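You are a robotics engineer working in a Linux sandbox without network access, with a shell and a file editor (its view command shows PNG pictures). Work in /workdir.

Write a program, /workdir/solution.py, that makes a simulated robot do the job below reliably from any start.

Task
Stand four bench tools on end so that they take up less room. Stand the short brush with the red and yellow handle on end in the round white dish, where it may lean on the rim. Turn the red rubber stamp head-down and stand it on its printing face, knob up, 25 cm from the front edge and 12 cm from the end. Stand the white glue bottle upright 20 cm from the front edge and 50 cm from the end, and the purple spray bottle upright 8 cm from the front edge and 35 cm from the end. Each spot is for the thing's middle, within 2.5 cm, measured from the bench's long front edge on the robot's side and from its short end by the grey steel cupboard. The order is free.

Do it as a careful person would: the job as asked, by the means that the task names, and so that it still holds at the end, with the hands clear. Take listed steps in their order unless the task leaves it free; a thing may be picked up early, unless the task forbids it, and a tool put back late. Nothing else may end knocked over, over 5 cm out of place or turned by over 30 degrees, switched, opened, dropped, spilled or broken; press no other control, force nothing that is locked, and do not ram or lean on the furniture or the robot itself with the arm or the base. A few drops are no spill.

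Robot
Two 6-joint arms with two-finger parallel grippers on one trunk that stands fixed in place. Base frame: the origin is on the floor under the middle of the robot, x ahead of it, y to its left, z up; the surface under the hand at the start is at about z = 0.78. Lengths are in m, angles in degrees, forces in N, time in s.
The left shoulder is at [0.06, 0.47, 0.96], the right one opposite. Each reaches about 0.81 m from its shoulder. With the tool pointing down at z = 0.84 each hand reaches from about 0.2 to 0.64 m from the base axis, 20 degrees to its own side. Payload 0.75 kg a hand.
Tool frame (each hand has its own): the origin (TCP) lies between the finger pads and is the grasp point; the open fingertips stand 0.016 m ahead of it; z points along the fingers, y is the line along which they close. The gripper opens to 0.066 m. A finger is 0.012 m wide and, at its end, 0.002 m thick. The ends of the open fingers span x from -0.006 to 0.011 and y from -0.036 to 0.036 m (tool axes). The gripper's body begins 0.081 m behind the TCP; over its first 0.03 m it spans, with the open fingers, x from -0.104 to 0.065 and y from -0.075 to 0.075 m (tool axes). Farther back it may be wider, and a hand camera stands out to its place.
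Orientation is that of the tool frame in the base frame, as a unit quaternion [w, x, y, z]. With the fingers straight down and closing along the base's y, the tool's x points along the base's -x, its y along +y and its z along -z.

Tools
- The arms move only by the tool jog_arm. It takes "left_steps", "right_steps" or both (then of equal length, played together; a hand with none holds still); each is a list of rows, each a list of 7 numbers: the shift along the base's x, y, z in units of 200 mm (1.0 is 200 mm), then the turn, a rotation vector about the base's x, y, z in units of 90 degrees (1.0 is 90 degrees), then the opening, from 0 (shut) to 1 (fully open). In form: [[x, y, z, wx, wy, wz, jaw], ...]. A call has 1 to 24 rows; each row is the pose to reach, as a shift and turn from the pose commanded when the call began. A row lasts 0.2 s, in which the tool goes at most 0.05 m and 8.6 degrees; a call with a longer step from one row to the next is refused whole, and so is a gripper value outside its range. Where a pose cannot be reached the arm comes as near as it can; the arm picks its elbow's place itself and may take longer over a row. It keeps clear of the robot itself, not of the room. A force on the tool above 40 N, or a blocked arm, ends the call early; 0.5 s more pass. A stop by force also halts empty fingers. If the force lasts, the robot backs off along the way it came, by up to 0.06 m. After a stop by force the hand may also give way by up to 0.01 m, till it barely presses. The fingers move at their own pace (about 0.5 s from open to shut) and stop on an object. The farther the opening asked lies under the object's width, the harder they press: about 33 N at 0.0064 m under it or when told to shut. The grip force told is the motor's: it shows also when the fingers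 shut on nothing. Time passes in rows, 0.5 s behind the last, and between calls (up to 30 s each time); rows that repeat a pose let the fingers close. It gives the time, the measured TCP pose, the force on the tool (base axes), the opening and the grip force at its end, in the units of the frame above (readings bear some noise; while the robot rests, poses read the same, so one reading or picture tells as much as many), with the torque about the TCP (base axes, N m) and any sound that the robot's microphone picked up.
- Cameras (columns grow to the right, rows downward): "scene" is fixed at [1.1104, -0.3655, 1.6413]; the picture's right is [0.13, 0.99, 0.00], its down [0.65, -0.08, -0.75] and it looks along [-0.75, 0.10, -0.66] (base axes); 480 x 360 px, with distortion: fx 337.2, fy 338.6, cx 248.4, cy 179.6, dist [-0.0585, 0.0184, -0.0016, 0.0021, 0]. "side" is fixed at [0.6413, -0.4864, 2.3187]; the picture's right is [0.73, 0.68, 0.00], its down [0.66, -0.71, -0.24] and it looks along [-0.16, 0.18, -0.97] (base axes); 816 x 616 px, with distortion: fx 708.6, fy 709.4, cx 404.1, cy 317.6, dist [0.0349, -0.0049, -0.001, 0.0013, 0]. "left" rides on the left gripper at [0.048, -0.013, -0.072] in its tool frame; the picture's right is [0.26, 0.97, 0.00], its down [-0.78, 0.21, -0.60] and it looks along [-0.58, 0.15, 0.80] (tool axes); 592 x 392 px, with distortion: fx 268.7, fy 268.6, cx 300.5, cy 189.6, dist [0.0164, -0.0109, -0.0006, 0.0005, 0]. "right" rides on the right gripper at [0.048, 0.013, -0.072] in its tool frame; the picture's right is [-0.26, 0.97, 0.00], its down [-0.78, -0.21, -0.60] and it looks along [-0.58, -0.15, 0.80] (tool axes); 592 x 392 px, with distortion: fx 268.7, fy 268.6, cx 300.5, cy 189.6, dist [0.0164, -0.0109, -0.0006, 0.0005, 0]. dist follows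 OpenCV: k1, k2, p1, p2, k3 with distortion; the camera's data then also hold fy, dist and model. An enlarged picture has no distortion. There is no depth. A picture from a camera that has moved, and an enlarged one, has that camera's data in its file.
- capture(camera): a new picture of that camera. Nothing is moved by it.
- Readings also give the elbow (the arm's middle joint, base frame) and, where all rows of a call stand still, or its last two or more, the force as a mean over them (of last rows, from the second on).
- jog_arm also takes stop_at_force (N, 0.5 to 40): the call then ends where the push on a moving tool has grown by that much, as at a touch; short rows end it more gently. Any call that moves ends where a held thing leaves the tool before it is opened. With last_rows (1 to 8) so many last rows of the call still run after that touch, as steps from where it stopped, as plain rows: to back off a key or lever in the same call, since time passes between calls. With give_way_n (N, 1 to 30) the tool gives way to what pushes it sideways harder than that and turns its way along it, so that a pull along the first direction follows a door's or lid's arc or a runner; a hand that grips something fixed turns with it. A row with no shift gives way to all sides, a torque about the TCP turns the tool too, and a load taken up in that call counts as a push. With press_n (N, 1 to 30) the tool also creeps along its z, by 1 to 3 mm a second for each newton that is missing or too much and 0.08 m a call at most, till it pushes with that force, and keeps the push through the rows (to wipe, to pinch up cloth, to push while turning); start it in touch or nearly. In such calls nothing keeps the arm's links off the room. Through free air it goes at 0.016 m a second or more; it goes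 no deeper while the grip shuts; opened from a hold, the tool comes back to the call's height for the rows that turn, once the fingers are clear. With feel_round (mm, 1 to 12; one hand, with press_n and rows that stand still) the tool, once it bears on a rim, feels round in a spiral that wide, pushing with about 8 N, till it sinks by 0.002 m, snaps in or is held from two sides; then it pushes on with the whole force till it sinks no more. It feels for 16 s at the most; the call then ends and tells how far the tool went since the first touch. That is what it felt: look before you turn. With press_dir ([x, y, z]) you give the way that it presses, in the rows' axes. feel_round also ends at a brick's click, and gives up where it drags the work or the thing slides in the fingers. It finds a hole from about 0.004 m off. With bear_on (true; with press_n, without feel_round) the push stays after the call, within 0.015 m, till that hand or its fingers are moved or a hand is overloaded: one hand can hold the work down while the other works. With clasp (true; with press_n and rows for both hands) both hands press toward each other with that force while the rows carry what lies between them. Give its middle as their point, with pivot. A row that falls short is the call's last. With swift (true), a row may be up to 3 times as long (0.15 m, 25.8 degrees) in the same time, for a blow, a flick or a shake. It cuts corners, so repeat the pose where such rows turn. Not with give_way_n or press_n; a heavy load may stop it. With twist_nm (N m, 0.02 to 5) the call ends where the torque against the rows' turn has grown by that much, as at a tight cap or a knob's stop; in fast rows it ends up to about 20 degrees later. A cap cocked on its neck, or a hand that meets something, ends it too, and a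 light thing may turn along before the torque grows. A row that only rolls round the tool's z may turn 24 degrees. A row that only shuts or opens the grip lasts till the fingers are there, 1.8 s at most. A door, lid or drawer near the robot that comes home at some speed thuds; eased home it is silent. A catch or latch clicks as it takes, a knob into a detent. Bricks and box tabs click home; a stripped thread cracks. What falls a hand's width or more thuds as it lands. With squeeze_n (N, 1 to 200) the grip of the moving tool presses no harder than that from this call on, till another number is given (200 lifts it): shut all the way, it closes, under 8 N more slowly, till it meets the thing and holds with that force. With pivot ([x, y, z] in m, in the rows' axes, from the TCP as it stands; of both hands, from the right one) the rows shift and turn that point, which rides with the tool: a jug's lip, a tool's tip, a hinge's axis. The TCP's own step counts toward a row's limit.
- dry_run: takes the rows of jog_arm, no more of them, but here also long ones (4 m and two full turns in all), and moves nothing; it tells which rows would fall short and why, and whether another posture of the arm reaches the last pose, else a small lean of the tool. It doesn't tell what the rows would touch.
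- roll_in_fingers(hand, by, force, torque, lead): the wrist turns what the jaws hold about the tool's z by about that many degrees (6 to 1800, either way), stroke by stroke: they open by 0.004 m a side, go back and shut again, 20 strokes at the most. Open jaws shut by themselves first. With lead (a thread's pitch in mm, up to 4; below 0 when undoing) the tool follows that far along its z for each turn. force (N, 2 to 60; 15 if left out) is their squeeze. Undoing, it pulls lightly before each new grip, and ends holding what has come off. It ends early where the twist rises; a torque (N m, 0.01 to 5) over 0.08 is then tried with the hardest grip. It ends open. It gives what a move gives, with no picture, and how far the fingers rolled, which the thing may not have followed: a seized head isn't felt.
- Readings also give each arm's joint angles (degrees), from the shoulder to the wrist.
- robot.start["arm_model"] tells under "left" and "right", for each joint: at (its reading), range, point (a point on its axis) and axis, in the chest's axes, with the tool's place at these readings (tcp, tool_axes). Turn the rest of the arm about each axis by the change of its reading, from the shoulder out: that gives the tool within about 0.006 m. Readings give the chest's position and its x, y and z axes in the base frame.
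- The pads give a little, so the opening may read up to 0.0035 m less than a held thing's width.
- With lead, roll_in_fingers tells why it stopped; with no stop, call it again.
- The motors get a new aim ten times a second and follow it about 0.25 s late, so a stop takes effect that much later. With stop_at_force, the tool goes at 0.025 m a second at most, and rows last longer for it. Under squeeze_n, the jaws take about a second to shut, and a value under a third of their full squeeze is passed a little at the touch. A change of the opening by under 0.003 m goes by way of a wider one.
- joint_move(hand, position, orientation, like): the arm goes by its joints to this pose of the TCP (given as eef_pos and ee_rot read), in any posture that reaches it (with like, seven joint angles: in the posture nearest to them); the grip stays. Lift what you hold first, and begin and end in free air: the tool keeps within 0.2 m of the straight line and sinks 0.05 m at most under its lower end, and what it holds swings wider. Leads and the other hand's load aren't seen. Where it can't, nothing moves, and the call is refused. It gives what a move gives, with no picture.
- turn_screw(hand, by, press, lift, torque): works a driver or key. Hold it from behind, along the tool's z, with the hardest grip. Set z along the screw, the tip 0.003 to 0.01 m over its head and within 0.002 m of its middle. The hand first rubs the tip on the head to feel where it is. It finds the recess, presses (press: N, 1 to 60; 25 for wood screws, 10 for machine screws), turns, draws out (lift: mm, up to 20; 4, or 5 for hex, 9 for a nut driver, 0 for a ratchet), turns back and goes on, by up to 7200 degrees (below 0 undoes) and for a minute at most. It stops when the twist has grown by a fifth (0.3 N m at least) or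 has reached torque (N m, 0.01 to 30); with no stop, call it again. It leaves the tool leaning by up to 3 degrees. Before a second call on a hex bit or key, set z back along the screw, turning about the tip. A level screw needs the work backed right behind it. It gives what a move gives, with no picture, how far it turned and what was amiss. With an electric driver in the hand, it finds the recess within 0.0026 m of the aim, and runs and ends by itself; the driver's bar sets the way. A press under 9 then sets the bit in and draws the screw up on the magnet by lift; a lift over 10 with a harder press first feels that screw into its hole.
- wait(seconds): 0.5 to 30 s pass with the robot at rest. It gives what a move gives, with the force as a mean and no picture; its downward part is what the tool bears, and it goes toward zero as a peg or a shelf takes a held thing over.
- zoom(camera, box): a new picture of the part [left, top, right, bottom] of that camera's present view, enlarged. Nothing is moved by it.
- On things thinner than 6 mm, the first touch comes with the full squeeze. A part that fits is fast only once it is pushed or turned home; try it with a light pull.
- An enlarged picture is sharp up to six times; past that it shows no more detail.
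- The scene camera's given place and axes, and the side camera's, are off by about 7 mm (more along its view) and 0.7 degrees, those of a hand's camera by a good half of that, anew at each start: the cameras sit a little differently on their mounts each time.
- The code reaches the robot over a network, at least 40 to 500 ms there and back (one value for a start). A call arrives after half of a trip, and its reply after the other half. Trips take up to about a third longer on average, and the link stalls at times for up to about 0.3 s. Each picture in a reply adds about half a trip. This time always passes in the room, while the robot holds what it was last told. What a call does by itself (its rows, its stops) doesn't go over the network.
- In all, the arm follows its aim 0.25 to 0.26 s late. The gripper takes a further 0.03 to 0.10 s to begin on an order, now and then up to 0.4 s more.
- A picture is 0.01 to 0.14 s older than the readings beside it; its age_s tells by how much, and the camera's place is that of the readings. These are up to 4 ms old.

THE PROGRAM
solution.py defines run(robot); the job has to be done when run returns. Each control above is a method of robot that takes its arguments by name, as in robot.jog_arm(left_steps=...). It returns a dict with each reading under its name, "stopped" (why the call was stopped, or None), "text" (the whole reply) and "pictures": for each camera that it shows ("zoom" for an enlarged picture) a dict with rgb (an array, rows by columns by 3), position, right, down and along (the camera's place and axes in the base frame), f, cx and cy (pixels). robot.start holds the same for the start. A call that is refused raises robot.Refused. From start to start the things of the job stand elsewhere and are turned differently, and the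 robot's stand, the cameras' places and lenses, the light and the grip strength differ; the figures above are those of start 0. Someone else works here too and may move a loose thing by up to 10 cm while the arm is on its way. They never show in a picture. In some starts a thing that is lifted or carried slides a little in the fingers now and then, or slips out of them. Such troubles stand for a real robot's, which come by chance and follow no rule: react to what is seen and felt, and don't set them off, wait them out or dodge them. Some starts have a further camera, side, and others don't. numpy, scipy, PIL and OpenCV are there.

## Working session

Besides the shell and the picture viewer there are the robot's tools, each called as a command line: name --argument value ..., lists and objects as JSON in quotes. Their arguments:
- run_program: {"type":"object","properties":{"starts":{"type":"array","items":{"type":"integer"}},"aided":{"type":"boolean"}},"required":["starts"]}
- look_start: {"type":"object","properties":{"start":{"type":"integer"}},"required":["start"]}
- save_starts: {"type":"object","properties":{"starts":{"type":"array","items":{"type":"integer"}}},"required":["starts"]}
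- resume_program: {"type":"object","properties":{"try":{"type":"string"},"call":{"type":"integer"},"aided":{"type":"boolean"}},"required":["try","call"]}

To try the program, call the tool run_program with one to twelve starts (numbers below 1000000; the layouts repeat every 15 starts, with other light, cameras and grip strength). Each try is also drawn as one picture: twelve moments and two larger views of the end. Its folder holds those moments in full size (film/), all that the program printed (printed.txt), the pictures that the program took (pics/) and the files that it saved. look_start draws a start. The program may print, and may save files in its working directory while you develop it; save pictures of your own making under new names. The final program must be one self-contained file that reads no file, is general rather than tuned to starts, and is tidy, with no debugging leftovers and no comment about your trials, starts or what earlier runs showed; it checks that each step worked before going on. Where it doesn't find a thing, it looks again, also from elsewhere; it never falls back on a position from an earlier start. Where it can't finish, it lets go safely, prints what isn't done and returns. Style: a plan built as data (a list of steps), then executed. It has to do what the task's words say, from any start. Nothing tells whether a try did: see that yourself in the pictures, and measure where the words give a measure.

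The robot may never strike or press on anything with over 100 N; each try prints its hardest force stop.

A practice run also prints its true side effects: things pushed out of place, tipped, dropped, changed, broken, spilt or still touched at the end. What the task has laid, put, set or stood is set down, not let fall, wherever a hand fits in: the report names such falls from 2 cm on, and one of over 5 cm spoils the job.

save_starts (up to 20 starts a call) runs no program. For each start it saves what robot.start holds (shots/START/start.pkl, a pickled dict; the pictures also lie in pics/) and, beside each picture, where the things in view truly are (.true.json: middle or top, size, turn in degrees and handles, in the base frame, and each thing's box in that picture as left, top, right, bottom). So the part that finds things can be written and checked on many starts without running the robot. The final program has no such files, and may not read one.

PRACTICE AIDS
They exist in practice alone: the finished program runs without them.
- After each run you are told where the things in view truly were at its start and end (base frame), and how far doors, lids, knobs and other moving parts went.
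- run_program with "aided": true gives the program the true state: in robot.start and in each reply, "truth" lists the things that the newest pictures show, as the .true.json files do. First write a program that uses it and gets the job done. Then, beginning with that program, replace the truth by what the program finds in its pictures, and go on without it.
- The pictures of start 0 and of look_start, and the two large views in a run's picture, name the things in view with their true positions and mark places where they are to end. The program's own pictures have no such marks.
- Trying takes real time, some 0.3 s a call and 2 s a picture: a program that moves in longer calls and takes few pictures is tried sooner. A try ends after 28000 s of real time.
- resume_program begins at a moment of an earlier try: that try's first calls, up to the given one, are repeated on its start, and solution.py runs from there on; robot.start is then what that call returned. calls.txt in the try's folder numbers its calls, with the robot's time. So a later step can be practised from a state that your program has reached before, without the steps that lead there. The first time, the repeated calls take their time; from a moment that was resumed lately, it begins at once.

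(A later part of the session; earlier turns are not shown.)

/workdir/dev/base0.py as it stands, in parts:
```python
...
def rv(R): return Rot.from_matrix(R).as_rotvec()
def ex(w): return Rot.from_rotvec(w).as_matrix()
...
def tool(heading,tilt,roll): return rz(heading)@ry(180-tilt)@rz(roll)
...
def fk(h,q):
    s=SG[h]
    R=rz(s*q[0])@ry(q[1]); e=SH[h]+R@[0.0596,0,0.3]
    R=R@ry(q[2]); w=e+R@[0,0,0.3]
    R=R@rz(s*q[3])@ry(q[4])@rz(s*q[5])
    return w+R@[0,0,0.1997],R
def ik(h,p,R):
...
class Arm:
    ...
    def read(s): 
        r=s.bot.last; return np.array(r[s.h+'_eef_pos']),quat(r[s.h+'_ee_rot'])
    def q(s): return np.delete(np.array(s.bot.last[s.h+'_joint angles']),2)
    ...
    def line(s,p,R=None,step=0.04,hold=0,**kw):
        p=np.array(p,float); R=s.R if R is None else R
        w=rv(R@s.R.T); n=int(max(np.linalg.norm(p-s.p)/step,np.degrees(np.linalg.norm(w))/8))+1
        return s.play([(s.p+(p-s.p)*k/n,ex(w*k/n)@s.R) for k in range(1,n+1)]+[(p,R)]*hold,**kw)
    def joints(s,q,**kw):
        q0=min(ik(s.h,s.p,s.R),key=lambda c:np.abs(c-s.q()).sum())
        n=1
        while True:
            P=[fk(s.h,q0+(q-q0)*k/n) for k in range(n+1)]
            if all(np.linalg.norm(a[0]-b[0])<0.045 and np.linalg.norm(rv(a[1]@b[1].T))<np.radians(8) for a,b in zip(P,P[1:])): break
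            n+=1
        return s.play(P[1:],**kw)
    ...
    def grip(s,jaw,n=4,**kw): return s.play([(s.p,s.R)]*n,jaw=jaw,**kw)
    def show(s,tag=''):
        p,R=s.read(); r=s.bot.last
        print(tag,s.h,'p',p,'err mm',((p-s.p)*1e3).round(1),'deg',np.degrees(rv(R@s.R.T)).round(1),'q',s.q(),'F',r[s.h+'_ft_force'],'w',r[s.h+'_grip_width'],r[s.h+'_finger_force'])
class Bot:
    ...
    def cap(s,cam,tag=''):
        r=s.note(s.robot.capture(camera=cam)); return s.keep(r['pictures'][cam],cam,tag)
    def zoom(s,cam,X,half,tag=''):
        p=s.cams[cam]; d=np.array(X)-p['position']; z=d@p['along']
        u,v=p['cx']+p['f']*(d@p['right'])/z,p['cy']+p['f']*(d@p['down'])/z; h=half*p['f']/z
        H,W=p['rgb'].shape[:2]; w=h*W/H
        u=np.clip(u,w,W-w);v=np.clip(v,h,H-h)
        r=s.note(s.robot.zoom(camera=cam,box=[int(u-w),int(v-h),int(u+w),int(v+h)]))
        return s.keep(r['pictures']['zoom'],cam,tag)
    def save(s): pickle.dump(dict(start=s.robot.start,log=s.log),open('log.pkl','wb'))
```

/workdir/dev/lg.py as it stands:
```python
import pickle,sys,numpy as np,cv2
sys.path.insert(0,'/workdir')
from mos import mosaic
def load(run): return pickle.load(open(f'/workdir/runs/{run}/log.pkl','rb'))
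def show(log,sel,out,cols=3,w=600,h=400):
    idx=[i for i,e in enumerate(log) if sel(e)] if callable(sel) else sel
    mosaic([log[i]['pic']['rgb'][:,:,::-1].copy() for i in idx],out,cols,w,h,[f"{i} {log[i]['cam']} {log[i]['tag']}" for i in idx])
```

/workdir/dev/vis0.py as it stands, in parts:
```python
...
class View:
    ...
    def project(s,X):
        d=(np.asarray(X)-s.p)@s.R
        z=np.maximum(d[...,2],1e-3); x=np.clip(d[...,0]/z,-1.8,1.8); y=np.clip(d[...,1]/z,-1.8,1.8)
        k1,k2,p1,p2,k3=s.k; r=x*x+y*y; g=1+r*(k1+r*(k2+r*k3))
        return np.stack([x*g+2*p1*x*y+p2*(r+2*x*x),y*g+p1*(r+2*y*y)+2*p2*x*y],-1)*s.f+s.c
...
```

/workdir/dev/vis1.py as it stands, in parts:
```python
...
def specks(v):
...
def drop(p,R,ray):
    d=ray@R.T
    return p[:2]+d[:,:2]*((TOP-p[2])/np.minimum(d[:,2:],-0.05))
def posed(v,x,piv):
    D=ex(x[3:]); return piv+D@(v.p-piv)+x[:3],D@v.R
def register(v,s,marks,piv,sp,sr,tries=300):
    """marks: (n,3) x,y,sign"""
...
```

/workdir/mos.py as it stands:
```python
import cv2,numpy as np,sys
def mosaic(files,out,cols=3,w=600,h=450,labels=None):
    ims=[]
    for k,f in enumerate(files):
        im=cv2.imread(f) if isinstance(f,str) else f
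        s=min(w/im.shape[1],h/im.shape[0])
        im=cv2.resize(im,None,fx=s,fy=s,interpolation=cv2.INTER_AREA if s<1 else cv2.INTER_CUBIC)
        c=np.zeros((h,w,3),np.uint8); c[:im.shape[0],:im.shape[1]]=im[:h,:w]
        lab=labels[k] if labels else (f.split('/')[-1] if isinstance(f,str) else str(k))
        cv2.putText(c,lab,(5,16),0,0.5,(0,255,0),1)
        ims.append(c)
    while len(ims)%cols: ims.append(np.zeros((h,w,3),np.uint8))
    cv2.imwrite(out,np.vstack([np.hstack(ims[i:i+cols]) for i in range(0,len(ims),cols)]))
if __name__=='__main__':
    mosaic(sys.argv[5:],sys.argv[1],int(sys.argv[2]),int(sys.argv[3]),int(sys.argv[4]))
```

```bash
cd /workdir; cat > dev/cal0.py <<'E'
from dev.vis1 import *
SH={'left':np.array([0.06,0.47,0.96]),'right':np.array([0.06,-0.47,0.96])}
SG={'left':-1,'right':1}
def ry(a): c,s=np.cos(a),np.sin(a); return np.array([[c,0,s],[0,1,0],[-s,0,c]])
def rz(a): c,s=np.cos(a),np.sin(a); return np.array([[c,-s,0],[s,c,0],[0,0,1]])
def chain(h,q,dl=np.zeros(4)):
    s=SG[h]; R0=rz(s*q[0]); R1=R0@ry(q[1]); e=SH[h]+R1@[0.0596+dl[3],0,0.3+dl[0]]
    R2=R1@ry(q[2]); w=e+R2@[0,0,0.3+dl[1]]; R3=R2@rz(s*q[3]); R=R3@ry(q[4])@rz(s*q[5])
    t=w+R@[0,0,0.1997+dl[2]]
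    return t,R,np.array([SH[h],SH[h],e,w,w,w]),np.array([[0,0,s],R1[:,1],R1[:,1],s*R2[:,2],R3[:,1],s*R[:,2]])
def gravity(h,q,load=0):
    t,R,P,A=chain(h,q)
    C=np.array([0.3*P[1]+0.7*P[2],(P[2]+P[3])/2,P[3]+R@[-0.015,0,0.08],t]); m=np.array([0.8,0.75,0.9,load]); first=[0,0,1,2,2,2]
    return np.array([A[i]@np.cross((m[first[i]:,None]*(C[first[i]:]-P[i])).sum(0),[0,0,-9.81]) for i in range(6)])
def quat(q): return Rot.from_quat([q[1],q[2],q[3],q[0]]).as_matrix()
E
cat > /tmp/t2.py <<'E'
import sys; sys.path.insert(0,'/workdir')
from dev.lg import *
from dev.cal0 import *
import time
np.set_printoptions(precision=1,suppress=True,linewidth=170)
L=load(sys.argv[1])['log']
M=np.zeros((0,3)); V=[]
for i in [7,8,9,2,3,4]+[i for i,e in enumerate(L) if e['tag']=='hand']:
    e=L[i]; v=View(e['pic']); s=specks(v); ids=-np.ones(len(s['ray']),int); x=np.zeros(6); piv=v.p
    if len(M):
        if e['tag']=='hand': piv=np.array(e['read'][e['cam']+'_eef_pos']); b=register(v,s,M,piv,0.01,np.radians(4))
        else: b=register(v,s,M,piv,0.01,np.radians(1))
        x=b['x']; ids[b['i']]=b['j']
    p,R=posed(v,x,piv); g=np.c_[drop(p,R,s['ray']),s['sign']]
    if e['tag']!='hand':
        new=(ids<0)&((cKDTree(M).query(g)[0]>0.005) if len(M) else True)
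        ids[new]=len(M)+np.arange(new.sum()); M=np.vstack([M,g[new]])
    k=ids>=0
    d=dict(i=i,cam=e['cam'],p0=v.p,R0=v.R,p=p,R=R,ray=s['ray'][k],ids=ids[k],sig=s['sig'][k])
    if e['tag']=='hand':
        h=e['cam']; d['q']=np.radians(np.delete(e['read'][h+'_joint angles'],2)); d['tp']=piv; d['tR']=quat(e['read'][h+'_ee_rot']); d['F']=e['read'][h+'_ft_force']
    V.append(d)
pickle.dump(V,open('/tmp/V.pkl','wb'))
E
python3 /tmp/t2.py 005_start0
cat > /tmp/t3.py <<'E'
import sys; sys.path.insert(0,'/workdir')
from dev.lg import *
from dev.cal0 import *
np.set_printoptions(precision=2,suppress=True,linewidth=170)
V=pickle.load(open('/tmp/V.pkl','rb'))
H=[v for v in V if 'q' in v]
for v in H: v['tau']=gravity(v['cam'],v['q']); v['mp']=v['tR'].T@(v['p0']-v['tp']); v['mR']=v['tR'].T@v['R0']
for h in ('left','right'):
    mp=np.mean([v['mp'] for v in H if v['cam']==h],0); mR=Rot.from_matrix([v['mR'] for v in H if v['cam']==h]).mean().as_matrix()
    print(h,mp*1e3,np.std([v['mp'] for v in H if v['cam']==h],0)*1e3)
    for v in H:
        if v['cam']==h: v['mp'],v['mR']=mp,mR
D=np.pi/180
armsig=np.r_[[3*D]*6,[0.5*D]*6,[0.003]*3,[0.4*D]*3,[float(sys.argv[1])]*7,[float(sys.argv[1])*3]*3]
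NA=len(armsig)
sig=np.r_[[0.007]*3,[0.7*D]*3,[0.007]*3,[0.7*D]*3,armsig,armsig,np.tile([0.2*D]*6,len(H))]
ids=np.concatenate([v['ids'] for v in V]); S=np.concatenate([v['sig']/(v['p'][2]-TOP) for v in V])
def pose(v,x,k):
    if 'q' not in v:
        y=x[:6] if v['cam']=='scene' else x[6:12]
        return v['p0']+y[:3],ex(y[3:])@v['R0']
    a=x[12:12+NA] if v['cam']=='left' else x[12+NA:12+2*NA]
    y=x[12+2*NA+6*k:][:6]
    t,R,_,_=chain(v['cam'],v['q']+a[:6]+a[6:12]*v['tau']+y,a[18:22])
    B=ex(a[25:28]); t=SH[v['cam']]+B@(t-SH[v['cam']])+a[22:25]; R=B@R
    return t+R@(v['mp']+a[12:15]),R@ex(a[15:18])@v['mR']
def res(z):
    x=z*sig; G=[];Hh=[]
    for k,v in enumerate(V):
        p,R=pose(v,x,k-6); G.append(drop(p,R,v['ray'])); Hh.append(np.full(len(v['ray']),p[2]-TOP))
    G=np.vstack(G); s=S*np.concatenate(Hh)*0.5; w=1/s**2
    m=np.stack([np.bincount(ids,w*G[:,c])/(np.bincount(ids,w)+1e-9) for c in (0,1)],1)
    r=((G-m[ids])/s[:,None]).ravel()
    return np.r_[r,z]
r=least_squares(res,np.zeros(len(sig)),method='lm',max_nfev=8*len(sig))
x=r.x*sig; print('chi',np.mean(r.fun[:-len(sig)]**2),np.sum(r.x**2)); sd=np.sqrt(np.diag(np.linalg.inv(r.jac.T@r.jac)))*sig
for n,o in (('scene',0),('side',6)): print(n,x[o:o+3]*1e3,x[o+3:o+6]/D,sd[o:o+3]*1e3)
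for n,o in (('left',12),('right',12+NA)):
    for a in (x[o:o+NA],sd[o:o+NA]): print(n,'off',a[:6]/D,'sag',a[6:12]/D,'mount',a[12:15]*1e3,a[15:18]/D,'\n   len',a[18:25]*1e3,a[25:28]/D)
for k,v in enumerate(H): print(v['i'],x[12+2*NA+6*k:][:6]/D,v['tau'],v['F'])
pickle.dump({v['i']:pose(v,x,k-6) for k,v in enumerate(V)},open('/tmp/poses.pkl','wb'))
E
time python3 /tmp/t3.py 0.00001;  python3 /tmp/t3.py 0.002 | head -14
```

```text
left [ 48.28 -13.07 -72.29] [0.27 0.52 0.28]
right [ 48.66  12.58 -72.93] [0.68 0.47 0.61]
chi 0.5073492163145207 59.48375981322484
scene [-9.65 -4.35 -7.38] [-0.63 -0.22 -1.43] [1.6  1.8  1.48]
side [-5.41 -3.55 -2.  ] [ 0.16 -0.05 -0.47] [1.62 1.61 2.66]
left off [ 1.84  0.72  0.12 -3.9  -0.42 -2.21] sag [ 0.    0.07 -0.29  0.33  0.22 -0.21] mount [1.98 2.32 0.65] [ 0.02 -0.24 -0.  ] 
   len [ 0.  0.  0.  0. -0. -0.  0.] [ 0. -0. -0.]
left off [0.11 0.47 1.26 0.09 0.1  0.42] sag [0.5  0.06 0.31 0.3  0.28 0.48] mount [0.42 0.54 0.6 ] [0.08 0.08 0.39] 
   len [0.01 0.01 0.01 0.01 0.01 0.01 0.01] [0. 0. 0.]
right off [ 0.02  0.36 -0.54 -1.67  2.13 -2.01] sag [ 0.    0.02  0.03 -0.04 -0.36  0.04] mount [-1.52  1.09  1.82] [-0.01  0.12 -0.06] 
   len [ 0.  0.  0.  0.  0.  0. -0.] [-0. -0.  0.]
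right off [0.13 0.36 1.48 0.08 0.22 0.43] sag [0.5  0.05 0.36 0.45 0.39 0.49] mount [0.36 0.46 0.82] [0.07 0.07 0.39] 
   len [0.01 0.01 0.01 0.01 0.01 0.01 0.01] [0. 0. 0.]
10 [ 0.34  0.08  0.17  0.02 -0.02  0.06] [ 0.    4.5   3.85 -0.    0.13  0.  ] [-6.8, 8.2, -5.7]
11 [ 0.09 -0.03 -0.16 -0.05  0.02 -0.04] [ 0.    7.44  3.72 -0.12  0.06  0.  ] [-7.0, 16.8, -8.7]
14 [ 0.08 -0.13  0.13 -0.07  0.01  0.04] [ 0.    6.49  4.09 -0.    0.34  0.  ] [10.9, -14.8, 6.3]
17 [ 0.22  0.05 -0.18  0.08  0.04 -0.02] [ 0.    6.22  3.84 -0.01  0.1  -0.01] [5.3, -5.2, 5.7]
20 [ 0.06  0.   -0.17 -0.08 -0.    0.15] [ 0.    6.34  3.96 -0.13  0.22 -0.04] [0.2, -2.0, 2.6]
23 [ 0.1  -0.02  0.07  0.06  0.1   0.09] [0.   6.31 3.97 0.15 0.22 0.04] [5.9, -5.8, -0.6]
26 [ 0.04 -0.08  0.12  0.06 -0.06  0.07] [ 0.    6.97  4.18  0.05 -0.47  0.02] [5.2, -7.9, 1.7]
27 [-0.36  0.17 -0.04  0.14  0.06  0.14] [ 0.    7.87  4.44  0.11 -0.69  0.11] [3.5, -6.9, 6.5]
28 [-0.18 -0.01 -0.13 -0.19 -0.04 -0.18] [ 0.    8.35  4.26  0.15 -0.25  0.1 ] [-0.2, -1.2, 1.6]
29 [-0.16 -0.01 -0.02 -0.04  0.   -0.04] [ 0.    8.35  4.25  0.13 -0.27  0.1 ] [-2.4, 0.1, 2.2]
30 [-0.22 -0.01  0.21  0.07 -0.11 -0.27] [ 0.    5.04  3.61  0.59 -0.08  0.1 ] [1.2, 1.1, -7.0]
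31 [ 0.29  0.09  0.09  0.05 -0.04  0.05] [0.   4.48 3.85 0.   0.13 0.  ] [-7.5, -10.7, -8.7]
32 [-0.06  0.07 -0.17  0.01  0.07 -0.16] [ 0.    7.37  3.73 -0.12  0.07  0.  ] [-9.0, -20.3, -11.8]
35 [-0.02  0.02  0.02 -0.08 -0.11  0.24] [ 0.    6.48  4.1  -0.    0.35  0.  ] [12.1, 15.0, 7.3]
38 [-0.09 -0.01 -0.06  0.02  0.06  0.02] [0.   6.19 3.83 0.04 0.09 0.01] [-6.8, -7.2, -8.5]
41 [ 0.01  0.   -0.03  0.02  0.1  -0.01] [0.   6.33 3.97 0.16 0.22 0.04] [8.3, 10.8, 4.8]
44 [ 0.05  0.05 -0.04  0.02  0.01 -0.11] [ 0.    6.29  3.96 -0.14  0.22 -0.04] [-8.9, -11.1, -9.2]
47 [ 0.02  0.04  0.06 -0.14 -0.13 -0.06] [ 0.    7.22  4.12  0.03  0.39 -0.02] [2.9, 3.3, 6.1]
48 [-0.05  0.01 -0.08  0.01 -0.02  0.09] [0.   8.75 4.04 0.02 0.36 0.  ] [-10.5, -13.8, -6.1]
49 [-0.04  0.07 -0.09 -0.02  0.15 -0.05] [0.   8.67 3.91 0.01 0.24 0.  ] [9.7, 13.9, 2.6]
50 [-0.04 -0.04 -0.07 -0.04  0.03  0.08] [0.   8.57 3.81 0.13 0.16 0.02] [6.4, 8.1, -2.5]
51 [-0.04 -0.14 -0.05  0.04 -0.08 -0.12] [0.   8.24 3.97 0.02 0.34 0.  ] [8.7, 10.7, 1.7]
52 [-0.04 -0.14  0.41  0.1  -0.02  0.01] [0.   4.68 3.85 0.   0.13 0.  ] [8.8, 10.3, 6.3]
left [ 48.28 -13.07 -72.29] [0.27 0.52 0.28]
right [ 48.66  12.58 -72.93] [0.68 0.47 0.61]
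chi 0.5055840265549322 39.948877508858274
scene [-5.17  0.32 -5.29] [-0.63 -0.22 -1.13] [2.93 3.49 2.09]
side [-1.31 -1.72  1.74] [ 0.16 -0.04 -0.17] [2.67 2.71 3.75]
left off [ 1.33  0.03 -0.13 -3.42 -0.47 -2.39] sag [ 0.    0.05 -0.03  0.15 -0.14 -0.07] mount [2.26 2.38 0.82] [-0.04 -0.17 -0.  ] 
   len [ 0.98  1.21  0.36  0.21 -0.7  -0.89 -0.15] [ 0.32 -0.26 -0.02]
left off [0.4  0.69 1.37 0.25 0.1  0.42] sag [0.5  0.07 0.33 0.32 0.31 0.48] mount [0.43 0.55 1.78] [0.08 0.09 0.39] 
   len [1.48 1.59 1.69 1.96 1.88 1.76 1.45] [0.26 0.25 0.34]
right off [ 0.02  0.13  0.25 -1.56  2.   -2.31] sag [ 0.    0.   -0.05  0.   -0.38  0.02] mount [-1.09  1.11  1.08] [ 0.04  0.13 -0.06] 
   len [ 1.19  1.51  0.48  0.23  1.23  1.   -0.71] [-0.   -0.03  0.  ]
right off [0.4  0.66 1.52 0.25 0.27 0.44] sag [0.5  0.05 0.37 0.45 0.39 0.5 ] mount [0.38 0.47 1.81] [0.07 0.07 0.39] 
   len [1.46 1.53 1.69 1.96 1.81 1.72 1.45] [0.29 0.27 0.34]
10 [ 0.2   0.09  0.04 -0.05 -0.01 -0.02] [ 0.    4.5   3.85 -0.    0.13  0.  ] [-6.8, 8.2, -5.7]
real	0m6.943s
user	0m7.093s
sys	0m0.115s
```

```bash
cd /workdir; python3 /tmp/t3.py 0.0015 >/dev/null; cat >> dev/lg.py <<'E'
def rectify(v,o,a,b,ra,rb,px=4):
    A,B=np.meshgrid(np.arange(ra[0]*px,ra[1]*px)/px,np.arange(rb[1]*px,rb[0]*px,-1)/px)
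    X=np.array(o)+A[...,None]*1e-3*np.array(a)+B[...,None]*1e-3*np.array(b)
    uv=v.project(X).astype(np.float32); im=cv2.remap(v.rgb,uv[...,0],uv[...,1],cv2.INTER_CUBIC)[:,:,::-1].copy()
    ov=im.copy()
    for t in range(-300,300,10):
        c=(0,255,0) if t%50==0 else (255,255,0)
        cv2.line(ov,((t-ra[0])*px,0),((t-ra[0])*px,9999),c,1); cv2.line(ov,(0,(rb[1]-t)*px),(9999,(rb[1]-t)*px),c,1)
    im=cv2.addWeighted(im,0.7,ov,0.3,0)
    for t in range(-300,300,20):
        cv2.putText(im,str(t),((t-ra[0])*px+1,im.shape[0]-3),0,0.35,(0,255,0),1); cv2.putText(im,str(t),(1,(rb[1]-t)*px-2),0,0.35,(0,255,0),1)
    return im
E
cat > /tmp/t4.py <<'E'
import sys; sys.path.insert(0,'/workdir')
from dev.lg import *
from dev.cal0 import *
P=pickle.load(open('/tmp/poses.pkl','rb')); L=load('005_start0')['log']; Z=load
import json
def V(i):
    v=View(L[i]['pic']); v.p,v.R=P[i]; return v
def Zm(n,i):
    d=json.load(open(f'/workdir/runs/003_start0/pics/{n:03d}_zoom.json')); d['rgb']=cv2.imread(f'/workdir/runs/003_start0/pics/{n:03d}_zoom.png')[:,:,::-1].copy()
    v=View(d); v.p,v.R=P[i]; return v
c=lambda a:np.array([np.cos(np.radians(a)),np.sin(np.radians(a)),0])
ims=[rectify(Zm(3,7),[.285,-.028,.788],c(98),c(188),(-80,80),(-40,40),5),rectify(Zm(2,2),[.285,-.028,.788],c(98),c(188),(-80,80),(-40,40),5),
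rectify(V(32),[.285,-.028,.788],c(98),c(188),(-80,80),(-40,40),5),rectify(V(38),[.285,-.028,.788],c(98),c(188),(-80,80),(-40,40),5),
rectify(Zm(7,7),[.516,.121,.795],c(-1),c(89),(-80,80),(-40,40),5),rectify(Zm(11,7),[.413,-.041,.826],c(0),c(90),(-100,100),(-50,50),4)]
mosaic(ims,'v/a.png',2,800,400)
E
python3 /tmp/t4.py
```

```text
(no output)
```

View /workdir/v/a.png

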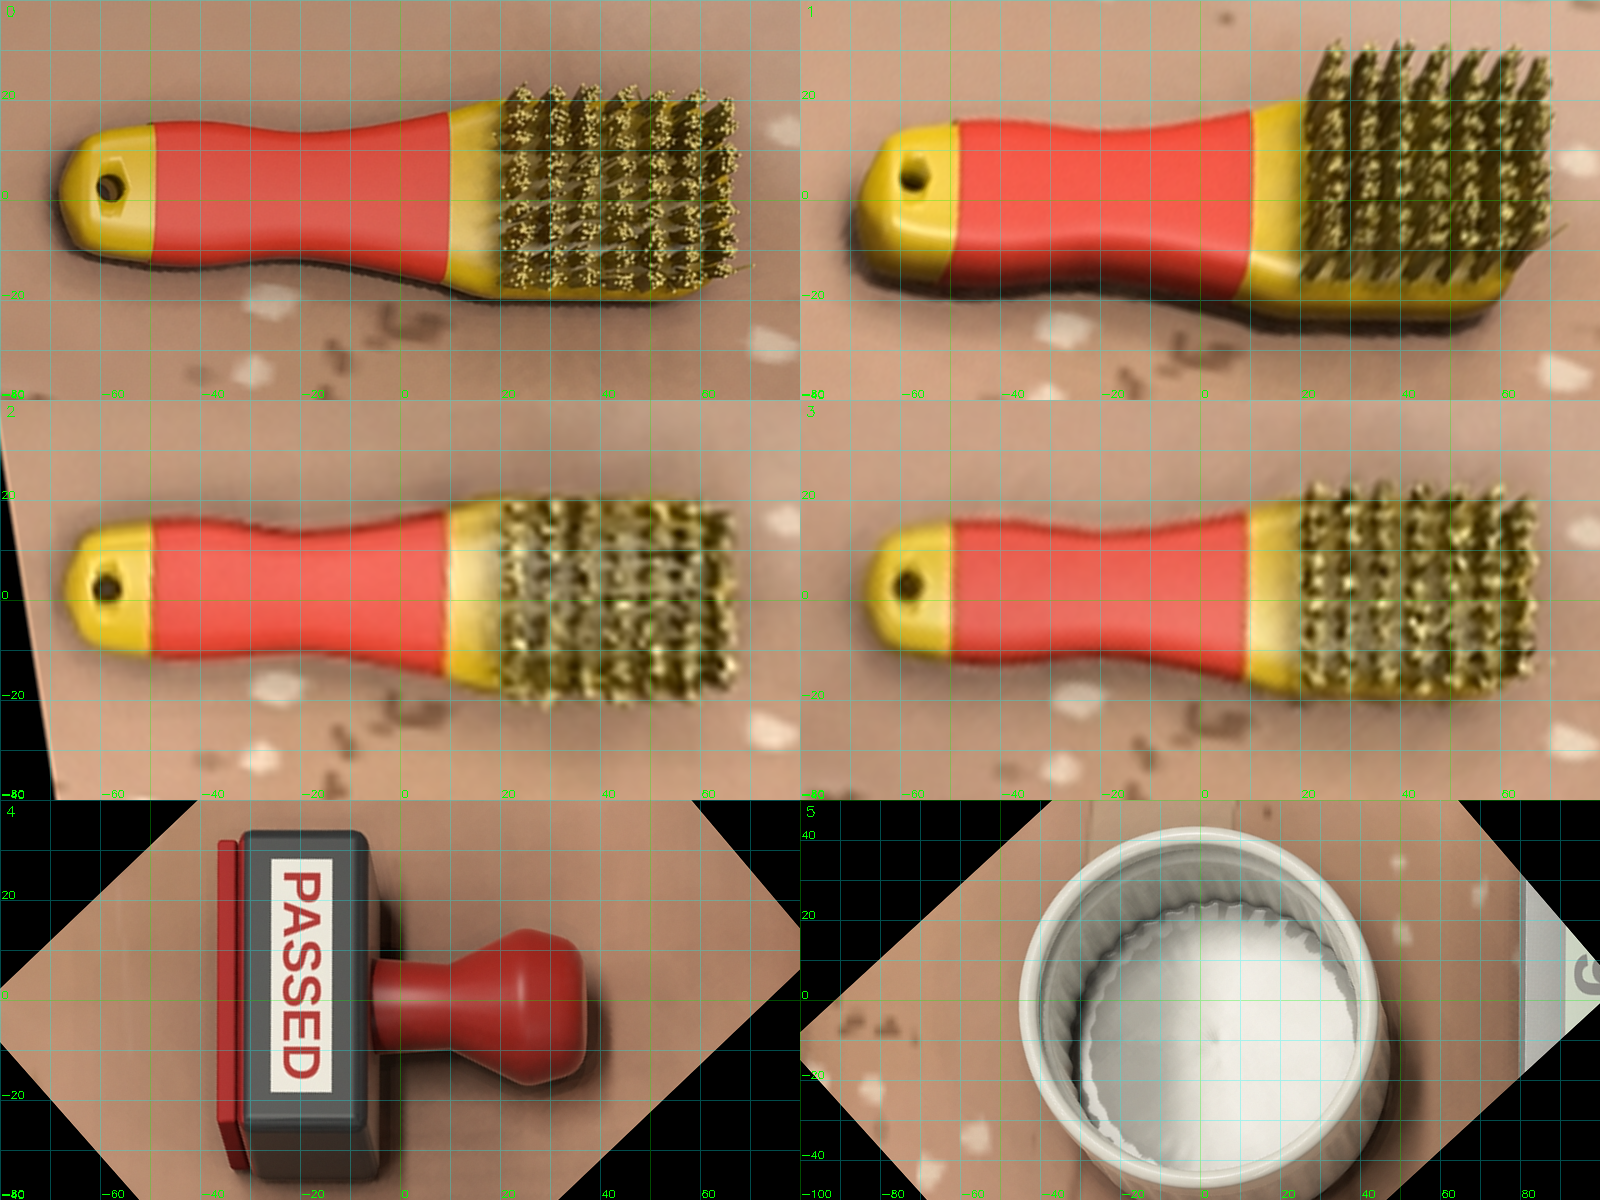

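```bash
cd /workdir; cat > dev/base1.py <<'E'
OFF={'left':np.array([1.45,0.55,-0.3,-3.5,-0.47,-2.35]),'right':np.array([0.02,0.15,0.05,-1.58,1.9,-2.25])}
def qread(a):
    return min(ik(a.h,*a.read()) or [a.q()],key=lambda c:np.abs(c-a.q()).sum())
def qcmd(a):
    return min(ik(a.h,a.p,a.R),key=lambda c:np.abs(c-a.q()).sum())
def true(a): return fk(a.h,qread(a)+OFF[a.h])
def want(a,p,R,like=None):
    like=a.q() if like is None else like
    c=[q for q in ik(a.h,np.array(p,float),R) if q[4]>0]
    return min(c,key=lambda c:np.abs(c-like).sum())-OFF[a.h]
def trim(a,p,R,n=3,tag=''):
    q=want(a,p,R)
    for k in range(n+1):
        e=q-qread(a); tp,tR=true(a)
        print(' trim',tag,k,e.round(1),((tp-p)*1e3).round(1),np.degrees(rv(tR@R.T)).round(1),(qcmd(a)-qread(a)).round(1),a.bot.last[a.h+'_ft_force'])
        if k<n: a.line(*fk(a.h,qcmd(a)+e),hold=1)
def slide(a,p,R,step=0.01,**kw):
    """straight move keeping the present lead of command over reading"""
    lead=qcmd(a)-qread(a)
    return a.line(*fk(a.h,want(a,p,R)+lead),step=step,hold=1,**kw)
def dirv(y): return np.array([np.cos(np.radians(y)),np.sin(np.radians(y)),0])
Z=np.array([0,0,1.])
def see(b,X,name,half=0.1,cams=('scene','side')):
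    b.truth.pop(name,None)
    for c in cams: b.zoom(c,X,half,name)
    print('   TRUTH',b.truth.get(name))
E
cat > dev/e2.py <<'E'
def run(robot):
    b=Bot(robot); L,A=b.left,b.right
    for a in (L,A):
        a.line(a.p+[0,0,1.12-a.p[2]])
    L.joints(np.array([-20,-30,90,0,100,0.]))
    t=b.truth['suede brush']; c=np.array(t['centre']); h=dirv(t['yaw'])
    al=25
    R=tool(t['yaw'],al,0); p=c-0.030*h; p[2]=0.78+0.002+0.016*np.cos(np.radians(al))+0.011*np.sin(np.radians(al))
    A.joints(want(A,p+Z*0.2,R))
    A.line(*fk('right',want(A,p+Z*0.05,R)))
    trim(A,p+Z*0.05,R,4); b.cap('right','pre')
    slide(A,p+Z*0.01,R); trim(A,p+Z*0.01,R,2)
    slide(A,p,R); trim(A,p,R,1); b.cap('right','at'); see(b,c,'suede brush')
    A.grip(0,5); A.show('shut'); trim(A,p,R,0); b.cap('right','held'); see(b,c,'suede brush')
    gp,gR=true(A)
    # brush frame: x head, z bristles
    B=rz(t['yaw']); rel_p=gR.T@(c-gp); rel_R=gR.T@B
    A.line(A.p+Z*0.2); A.show('lift'); b.cap('right','lift'); see(b,c+Z*0.2,'suede brush')
    dish=np.array(b.truth['dip dish']['top'])
    hd=45
    Bw=np.array([-Z,np.cross(-dirv(hd),-Z),-dirv(hd)]).T
    R2=Bw@rel_R.T; p2=dish+Z*0.066-R2@rel_p
    q=want(A,p2+Z*0.09,R2); print(q)
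    A.joints(q); trim(A,p2+Z*0.09,R2,2); b.cap('right','over'); see(b,dish+Z*0.15,'suede brush',0.13)
    slide(A,p2+Z*0.01,R2); trim(A,p2+Z*0.01,R2,2); b.cap('right','in'); see(b,dish+Z*0.07,'suede brush',0.11)
    for k in range(7):
        A.line(A.p-Z*0.003,hold=1); trim(A,p2,R2,0)
    see(b,dish+Z*0.07,'suede brush',0.11)
    A.grip(0.7,5); A.show('open'); b.cap('right','open'); see(b,dish+Z*0.07,'suede brush',0.11)
    A.line(A.p-A.R[:,2]*0.06+Z*0.03,step=0.01); robot.wait(seconds=10); see(b,dish+Z*0.07,'suede brush',0.11)
    b.save()
E
cat dev/base0.py dev/base1.py dev/e2.py > solution.py; python3 - <<'E'
exec(open('/workdir/solution.py').read())
for hd in (20,45,60,90): print(ik('right',np.array([0.413,-0.041,0.89]),tool(hd,65,180)))
E
```

```text
[array([  63.5129,   29.992 ,  105.9631, -105.9745,   40.4718,  -47.5163]), array([ 63.5129,  29.992 , 105.9631,  74.0255, -40.4718, 132.4837])]
[array([  53.2209,   25.6395,  114.4975, -162.7608,   25.9305,  -12.0984]), array([ 53.2209,  25.6395, 114.4975,  17.2392, -25.9305, 167.9016])]
[array([ 46.0449,  25.9322, 113.9255, 151.342 ,  27.1129,  19.9465]), array([  46.0449,   25.9322,  113.9255,  -28.658 ,  -27.1129, -160.0535])]
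[array([ 35.0911,  32.8313, 100.3706,  93.7501,  48.002 ,  53.3773]), array([  35.0911,   32.8313,  100.3706,  -86.2499,  -48.002 , -126.6227])]
```

```bash
cd /workdir; sed -i 's/hd=45/hd=80/' dev/e2.py; cat dev/base0.py dev/base1.py dev/e2.py > solution.py
```

```text
(no output)
```

run_program --starts '[0]' --aided true

```text
start 0: the program ran to its end; ended at 64 s after 56 calls; force stops 0; side effects: none; picture: runs/006_start0/film.png
truly, at the start (base frame, m): suede brush middle [0.285, -0.028, 0.79], turned 98.0 degrees; dip dish top [0.413, -0.041, 0.788], turned -18.0 degrees; shoe cleaner spray middle [0.298, 0.197, 0.892], turned 0.0 degrees; bench end top [0.37, 0.11, 0.78], turned -90.0 degrees; pre-inked stamp middle [0.516, 0.121, 0.795], turned -91.0 degrees; glue bottle middle [0.321, -0.323, 0.867], turned -21.0 degrees; packing strip top [0.34, -0.47, 0.78], turned -90.0 degrees; shoe cleaner spray trigger middle [0.267, 0.197, 0.96], turned to -0.0 degrees (shut 0.0, open 20.0); solid toe form middle [0.326, 0.12, 0.796], turned -90.0 degrees; short end of the ankle strap middle [0.511, -0.179, 0.866]; short end of the ankle strap middle [0.512, -0.267, 0.866]; dipping dish middle [0.413, -0.041, 0.803], turned -18.0 degrees; ankle strap middle [0.548, -0.212, 0.843]; ankle strap middle [0.544, -0.303, 0.841]; silver left shoe ankle chain middle [0.569, -0.219, 0.827], turned to 0.0 degrees (shut -70.0, open 70.0); parcel scale tare button middle [0.514, -0.07, 0.799], slid to -0.0 (shut 0.0, open 0.002)
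truly, at the end (base frame, m): suede brush middle [0.287, -0.05, 0.79], turned 98.0 degrees; dip dish top [0.413, -0.041, 0.788], turned -18.0 degrees; shoe cleaner spray middle [0.298, 0.197, 0.892], turned 0.0 degrees; bench end top [0.37, 0.11, 0.78], turned -90.0 degrees; pre-inked stamp middle [0.516, 0.121, 0.795], turned -91.0 degrees; glue bottle middle [0.321, -0.323, 0.867], turned -21.0 degrees; packing strip top [0.34, -0.47, 0.78], turned -90.0 degrees; dipping dish middle [0.413, -0.041, 0.803], turned -18.0 degrees; short end of the ankle strap middle [0.511, -0.179, 0.866]; parcel scale tare button middle [0.514, -0.07, 0.799], slid to -0.0 (shut 0.0, open 0.002); ankle strap middle [0.548, -0.212, 0.843]; short end of the ankle strap middle [0.512, -0.267, 0.866]; silver left shoe ankle chain middle [0.569, -0.219, 0.827], turned to 0.0 degrees (shut -70.0, open 70.0); left party shoe middle [0.611, -0.185, 0.834], turned -86.0 degrees; silver right shoe ankle chain middle [0.568, -0.252, 0.827], turned to 0.0 degrees (shut -70.0, open 70.0); parcel scale middle [0.6, -0.015, 0.789], turned -90.0 degrees
truly, parts that move: shoe cleaner spray trigger turns from 0 (shut) to 20 (open) degrees: -0 at the start, -0 to -0 on the way, -0 at the end; silver left shoe ankle chain turns from -70 (shut) to 70 (open) degrees: 0 at the start, 0 to 0 on the way, 0 at the end; parcel scale tare button slides from 0 (shut) to 2 (open) mm: -0 at the start, -0 to -0 on the way, -0 at the end; silver right shoe ankle chain turns from -70 (shut) to 70 (open) degrees: 0 at the start, 0 to 0 on the way, 0 at the end
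trim  0 [-0.2  0.1  1.6  5.4 -0.4 -4.4] [-1.6  1.7  2.5] [-1.8 -0.1  1.5] [-0.2  0.1  1.6  5.4 -0.4 -4.4] [2.4, 1.7, 3.7]
 trim  1 [-0.1  0.1  0.1  0.5  0.5 -1.6] [ 0.8 -0.3  0.2] [-0.2  0.8 -0.7] [-0.2  0.2  1.7  5.8  0.1 -6. ] [3.8, 1.6, 5.0]
 trim  2 [ 0.2  0.  -0.2 -0.9 -0.2  1. ] [ 1.4 -1.3  0.8] [ 0.4 -0.3 -0.2] [ 0.   0.3  1.5  4.9 -0.1 -5. ] [2.7, 2.9, 5.7]
   TRUTH {'name': 'suede brush', 'centre': [0.287, -0.05, 0.79], 'size': [0.132, 0.04, 0.02], 'yaw': 98.0, 'tilt': 0, 'foot_top_z': [0.78, 0.8]}
 trim  0 [ 0.1  0.2 -0.2  0.3  1.1 -0.1] [ 2.3 -3.3 -2.2] [-1.  -0.2 -0.7] [ 0.2  0.5  1.3  5.3  1.  -5.1] [1.4, 0.1, 4.1]
 trim  1 [-0.2  0.2 -0.4 -1.   0.3  0.9] [-0.2 -0.3  0.2] [ 0.1 -0.2 -0.5] [ 0.   0.7  0.8  4.2  1.4 -4.2] [0.2, -0.3, 4.2]
 trim  2 [-0.1  0.1 -0.4 -0.   0.3 -0.1] [-2.  -0.8 -2.2] [-0.4  0.3 -0.1] [-0.1  0.8  0.4  4.2  1.6 -4.3] [-9.6, -7.3, 3.5]
   TRUTH {'name': 'suede brush', 'centre': [0.287, -0.05, 0.79], 'size': [0.132, 0.04, 0.02], 'yaw': 98.0, 'tilt': 0, 'foot_top_z': [0.78, 0.8]}
 trim  0 [-0.1  1.1 -0.3  1.3  0.6 -1.7] [-1.7 -0.6  5.3] [-0.4  0.3 -0.1] [-0.1  0.8  0.5  4.3  1.7 -4.4] [-4.9, -3.8, 5.1]
 trim  0 [-0.1  0.8 -0.2  1.   0.3 -1.2] [-1.8 -0.4  4.3] [-0.2  0.2  0.1] [-0.1  1.   0.5  4.5  1.6 -4.6] [-2.6, -2.3, 5.1]
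 trim  0 [-0.2  0.2 -0.3  0.3  0.2 -0.4] [-2.2 -0.1 -0.3] [-0.3  0.2  0.1] [-0.2  0.8  0.5  4.3  1.6 -4.3] [-4.2, -2.6, 6.4]
 trim  0 [-0.2 -0.2 -0.2 -0.2  0.   0.2] [-1.9  0.1 -3.3] [-0.2  0.2  0.1] [-0.1  0.8  0.6  4.3  1.7 -4.3] [-3.5, -1.8, 4.6]
 trim  0 [-0.2 -0.7 -0.3 -0.7 -0.   1. ] [-1.8 -0.1 -6.5] [-0.3  0.2  0. ] [-0.1  0.8  0.5  4.2  1.8 -4.2] [-4.2, -1.2, 6.2]
 trim  0 [-0.1 -0.9 -0.2 -1.2 -0.1  1.5] [-1.3  0.  -8. ] [-0.2  0.1 -0. ] [-0.1  1.   0.6  4.2  1.9 -4.3] [-2.5, -0.8, 5.4]
 trim  0 [-0.2 -1.3 -0.3 -1.7 -0.3  2.1] [ -1.5  -0.1 -10.8] [-0.2  0.1 -0. ] [-0.1  1.   0.5  4.2  1.9 -4.2] [-2.0, -1.6, 4.6]
   TRUTH {'name': 'suede brush', 'centre': [0.287, -0.05, 0.79], 'size': [0.132, 0.04, 0.02], 'yaw': 98.0, 'tilt': 0, 'foot_top_z': [0.78, 0.8]}
open right p [ 0.4146 -0.0535  0.8706] err mm [-2.8  0.1  0.9] deg [-1.8  1.   1. ] q [ 37.   30.9 108.7 111.   39.7  45. ] F [-7.6, -5.4, 4.3] w 0.0462 0.1
   TRUTH {'name': 'suede brush', 'centre': [0.287, -0.05, 0.79], 'size': [0.132, 0.04, 0.02], 'yaw': 98.0, 'tilt': 0, 'foot_top_z': [0.78, 0.8]}
   TRUTH {'name': 'suede brush', 'centre': [0.287, -0.05, 0.79], 'size': [0.132, 0.04, 0.02], 'yaw': 98.0, 'tilt': 0, 'foot_top_z': [0.78, 0.8]}
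```

```bash
cd /workdir; d=$(ls -d runs/* | tail -1); head -c 4200 $d/printed.txt; python3 -c "
from dev.lg import *
L=load('$(basename $d)')['log']
show(L,list(range(2,min(len(L),22))),'v/a.png',5,384,288)
"
```

```text
 trim  0 [ 0.6  0.6  0.6 -1.1 -2.3  1.2] [-1.1 -0.5  7.7] [0.4 1.2 0.8] [ 0.6  0.6  0.6 -1.1 -2.3  1.2] [2.2, 3.9, 4.4]
 trim  1 [ 0.1  0.  -0.1 -0.1  0.2  0.1] [ 1.2 -0.4 -0.2] [ 0.1 -0.1 -0.1] [ 0.7  0.6  0.5 -1.2 -2.   1.4] [3.4, 3.3, 5.6]
 trim  2 [-0.1 -0.1 -0.2  0.   0.5 -0.1] [-0.2 -0.3 -1.8] [-0.  -0.1 -0.1] [ 0.6  0.5  0.3 -1.2 -1.6  1.3] [3.2, 2.5, 6.2]
 trim  3 [-0.1 -0.1 -0.3  0.1  0.5 -0.3] [-0.7 -0.5 -2.3] [-0.1 -0.  -0.3] [ 0.5  0.4 -0.  -1.1 -1.1  1. ] [4.0, 3.0, 2.9]
 trim  4 [-0.1 -0.1 -0.3  0.1 -0.2 -0.1] [-2.6 -1.8 -2.6] [-0.5  0.3  0.2] [ 0.4  0.3 -0.3 -1.  -1.3  1. ] [-4.5, -5.8, 1.0]
 trim  0 [ 0.1  0.5  0.  -0.3  0.1  0.4] [1.6 1.3 4.6] [ 0.6 -0.4  0. ] [ 0.5  0.8 -0.3 -1.2 -1.2  1.3] [2.4, 3.0, 4.7]
 trim  1 [ 0.1  0.  -0.1 -0.3  0.1  0.5] [ 0.3 -0.4 -0.1] [ 0.1 -0.1  0.2] [ 0.6  0.8 -0.4 -1.5 -1.2  1.8] [-0.2, -1.0, 4.9]
 trim  2 [-0.1 -0.1 -0.   0.5  0.1 -0.9] [-0.2 -0.8 -1.1] [-0.3  0.1 -0.4] [ 0.5  0.8 -0.4 -1.  -1.1  1. ] [1.7, 0.4, 3.2]
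 trim  0 [-0.1  0.   0.  -0.  -0.6  0.1] [-2.1 -0.4 -0.1] [-0.2  0.4  0.4] [ 0.4  0.8 -0.4 -1.  -1.7  1.1] [-0.5, -0.4, 4.8]
 trim  1 [ 0.   0.  -0.1 -0.6 -0.   0.8] [-0.4  0.3  0.3] [0.3 0.1 0.2] [ 0.5  0.8 -0.5 -1.6 -1.7  1.8] [-0.8, 0.5, 5.2]
   TRUTH {'name': 'suede brush', 'centre': [0.285, -0.028, 0.79], 'size': [0.132, 0.04, 0.02], 'yaw': 98.0, 'tilt': 0, 'foot_top_z': [0.78, 0.8]}
shut right p [ 0.2955 -0.0517  0.8047] err mm [-2.5 -2.6  4.1] deg [0.4 1.  0.5] q [ 53.7  28.5 106.5  36.9  28.9 -70.6] F [-1.5, 0.0, 4.4] w 0.0266 33.1
 trim  0 [ 0.1 -0.  -0.1 -0.8  0.5  0.9] [ 0.8  0.8 -0. ] [ 0.4 -0.2 -0. ] [ 0.5  0.8 -0.6 -1.8 -1.2  1.9] [-1.5, 0.0, 4.4]
   TRUTH {'name': 'suede brush', 'centre': [0.289, -0.026, 0.79], 'size': [0.132, 0.04, 0.02], 'yaw': 100.0, 'tilt': 0, 'foot_top_z': [0.78, 0.801]}
STOP stopped in row 6 (right hand): the held thing left the tool; the commanded pose is now the measured one
lift right p [ 0.2958 -0.053   0.9858] err mm [0. 0. 0.] deg [0. 0. 0.] q [ 53.7  12.5  91.5  19.6  58.7 -47.9] F [0.6, 0.0, 2.3] w 0.0001 22.6
   TRUTH {'name': 'suede brush', 'centre': [0.287, -0.05, 0.79], 'size': [0.132, 0.04, 0.02], 'yaw': 98.0, 'tilt': 0, 'foot_top_z': [0.78, 0.8]}
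[ 36.9142  18.1627 105.4751  92.4541  36.4214  69.1027]
 trim  0 [-0.2  0.1  1.6  5.4 -0.4 -4.4] [-1.6  1.7  2.5] [-1.8 -0.1  1.5] [-0.2  0.1  1.6  5.4 -0.4 -4.4] [2.4, 1.7, 3.7]
 trim  1 [-0.1  0.1  0.1  0.5  0.5 -1.6] [ 0.8 -0.3  0.2] [-0.2  0.8 -0.7] [-0.2  0.2  1.7  5.8  0.1 -6. ] [3.8, 1.6, 5.0]
 trim  2 [ 0.2  0.  -0.2 -0.9 -0.2  1. ] [ 1.4 -1.3  0.8] [ 0.4 -0.3 -0.2] [ 0.   0.3  1.5  4.9 -0.1 -5. ] [2.7, 2.9, 5.7]
   TRUTH {'name': 'suede brush', 'centre': [0.287, -0.05, 0.79], 'size': [0.132, 0.04, 0.02], 'yaw': 98.0, 'tilt': 0, 'foot_top_z': [0.78, 0.8]}
 trim  0 [ 0.1  0.2 -0.2  0.3  1.1 -0.1] [ 2.3 -3.3 -2.2] [-1.  -0.2 -0.7] [ 0.2  0.5  1.3  5.3  1.  -5.1] [1.4, 0.1, 4.1]
 trim  1 [-0.2  0.2 -0.4 -1.   0.3  0.9] [-0.2 -0.3  0.2] [ 0.1 -0.2 -0.5] [ 0.   0.7  0.8  4.2  1.4 -4.2] [0.2, -0.3, 4.2]
 trim  2 [-0.1  0.1 -0.4 -0.   0.3 -0.1] [-2.  -0.8 -2.2] [-0.4  0.3 -0.1] [-0.1  0.8  0.4  4.2  1.6 -4.3] [-9.6, -7.3, 3.5]
   TRUTH {'name': 'suede brush', 'centre': [0.287, -0.05, 0.79], 'size': [0.132, 0.04, 0.02], 'yaw': 98.0, 'tilt': 0, 'foot_top_z': [0.78, 0.8]}
 trim  0 [-0.1  1.1 -0.3  1.3  0.6 -1.7] [-1.7 -0.6  5.3] [-0.4  0.3 -0.1] [-0.1  0.8  0.5  4.3  1.7 -4.4] [-4.9, -3.8, 5.1]
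 trim  0 [-0.1  0.8 -0.2  1.   0.3 -1.2] [-1.8 -0.4  4.3] [-0.2  0.2  0.1] [-0.1  1.   0.5  4.5  1.6 -4.6] [-2.6, -2.3, 5.1]
 trim  0 [-0.2  0.2 -0.3  0.3  0.2 -0.4] [-2.2 -0.1 -0.3] [-0.3  0.2  0.1] [-0.2  0.8  0.5  4.3  1.6 -4.3] [-4.2, -2.6, 6.4]
 trim  0 [-0.2 -0.2 -0.2 -0.2  0.   0.2] [-1.9  0.1 -3.3] [-0.2  0.2  0.1] [-0.1  0.8  0.6  4.3  1.7 -4.3] [-3.5, -1.8, 4.6]
 trim  0 [-0.2 -0.7 -0.3 -0.7 -0.   1. ] [-1.8 -0.1 -6.5] [-0.3  0.2  0. ] [-0.1  0.8  0.5  4.2  1.8 -4.2] [-4.2, -1.2, 6.2]
 trim  0 [-0.1 -0.9 -0.2 -1.2 -0.1  1.5] [-1.3  0.  -8. ] [-0.2  0.1 -0. ] [-0.1  1.   0.6  4.2  1.9 -4.3] [-2.5, -0.8, 5.4]
 trim  0 [-0.2 -1.3 -0.3 -1.7 -0.3  2.1] [ -1.5  -0.1 -10.8] [-0.2  0.1 -0. ] [-0.1  1.   0.5  4.2  1.9 -4.2] [-2.0, -1.6, 4.6]
   TRUTH {'name': 'suede brush', 'ce
```

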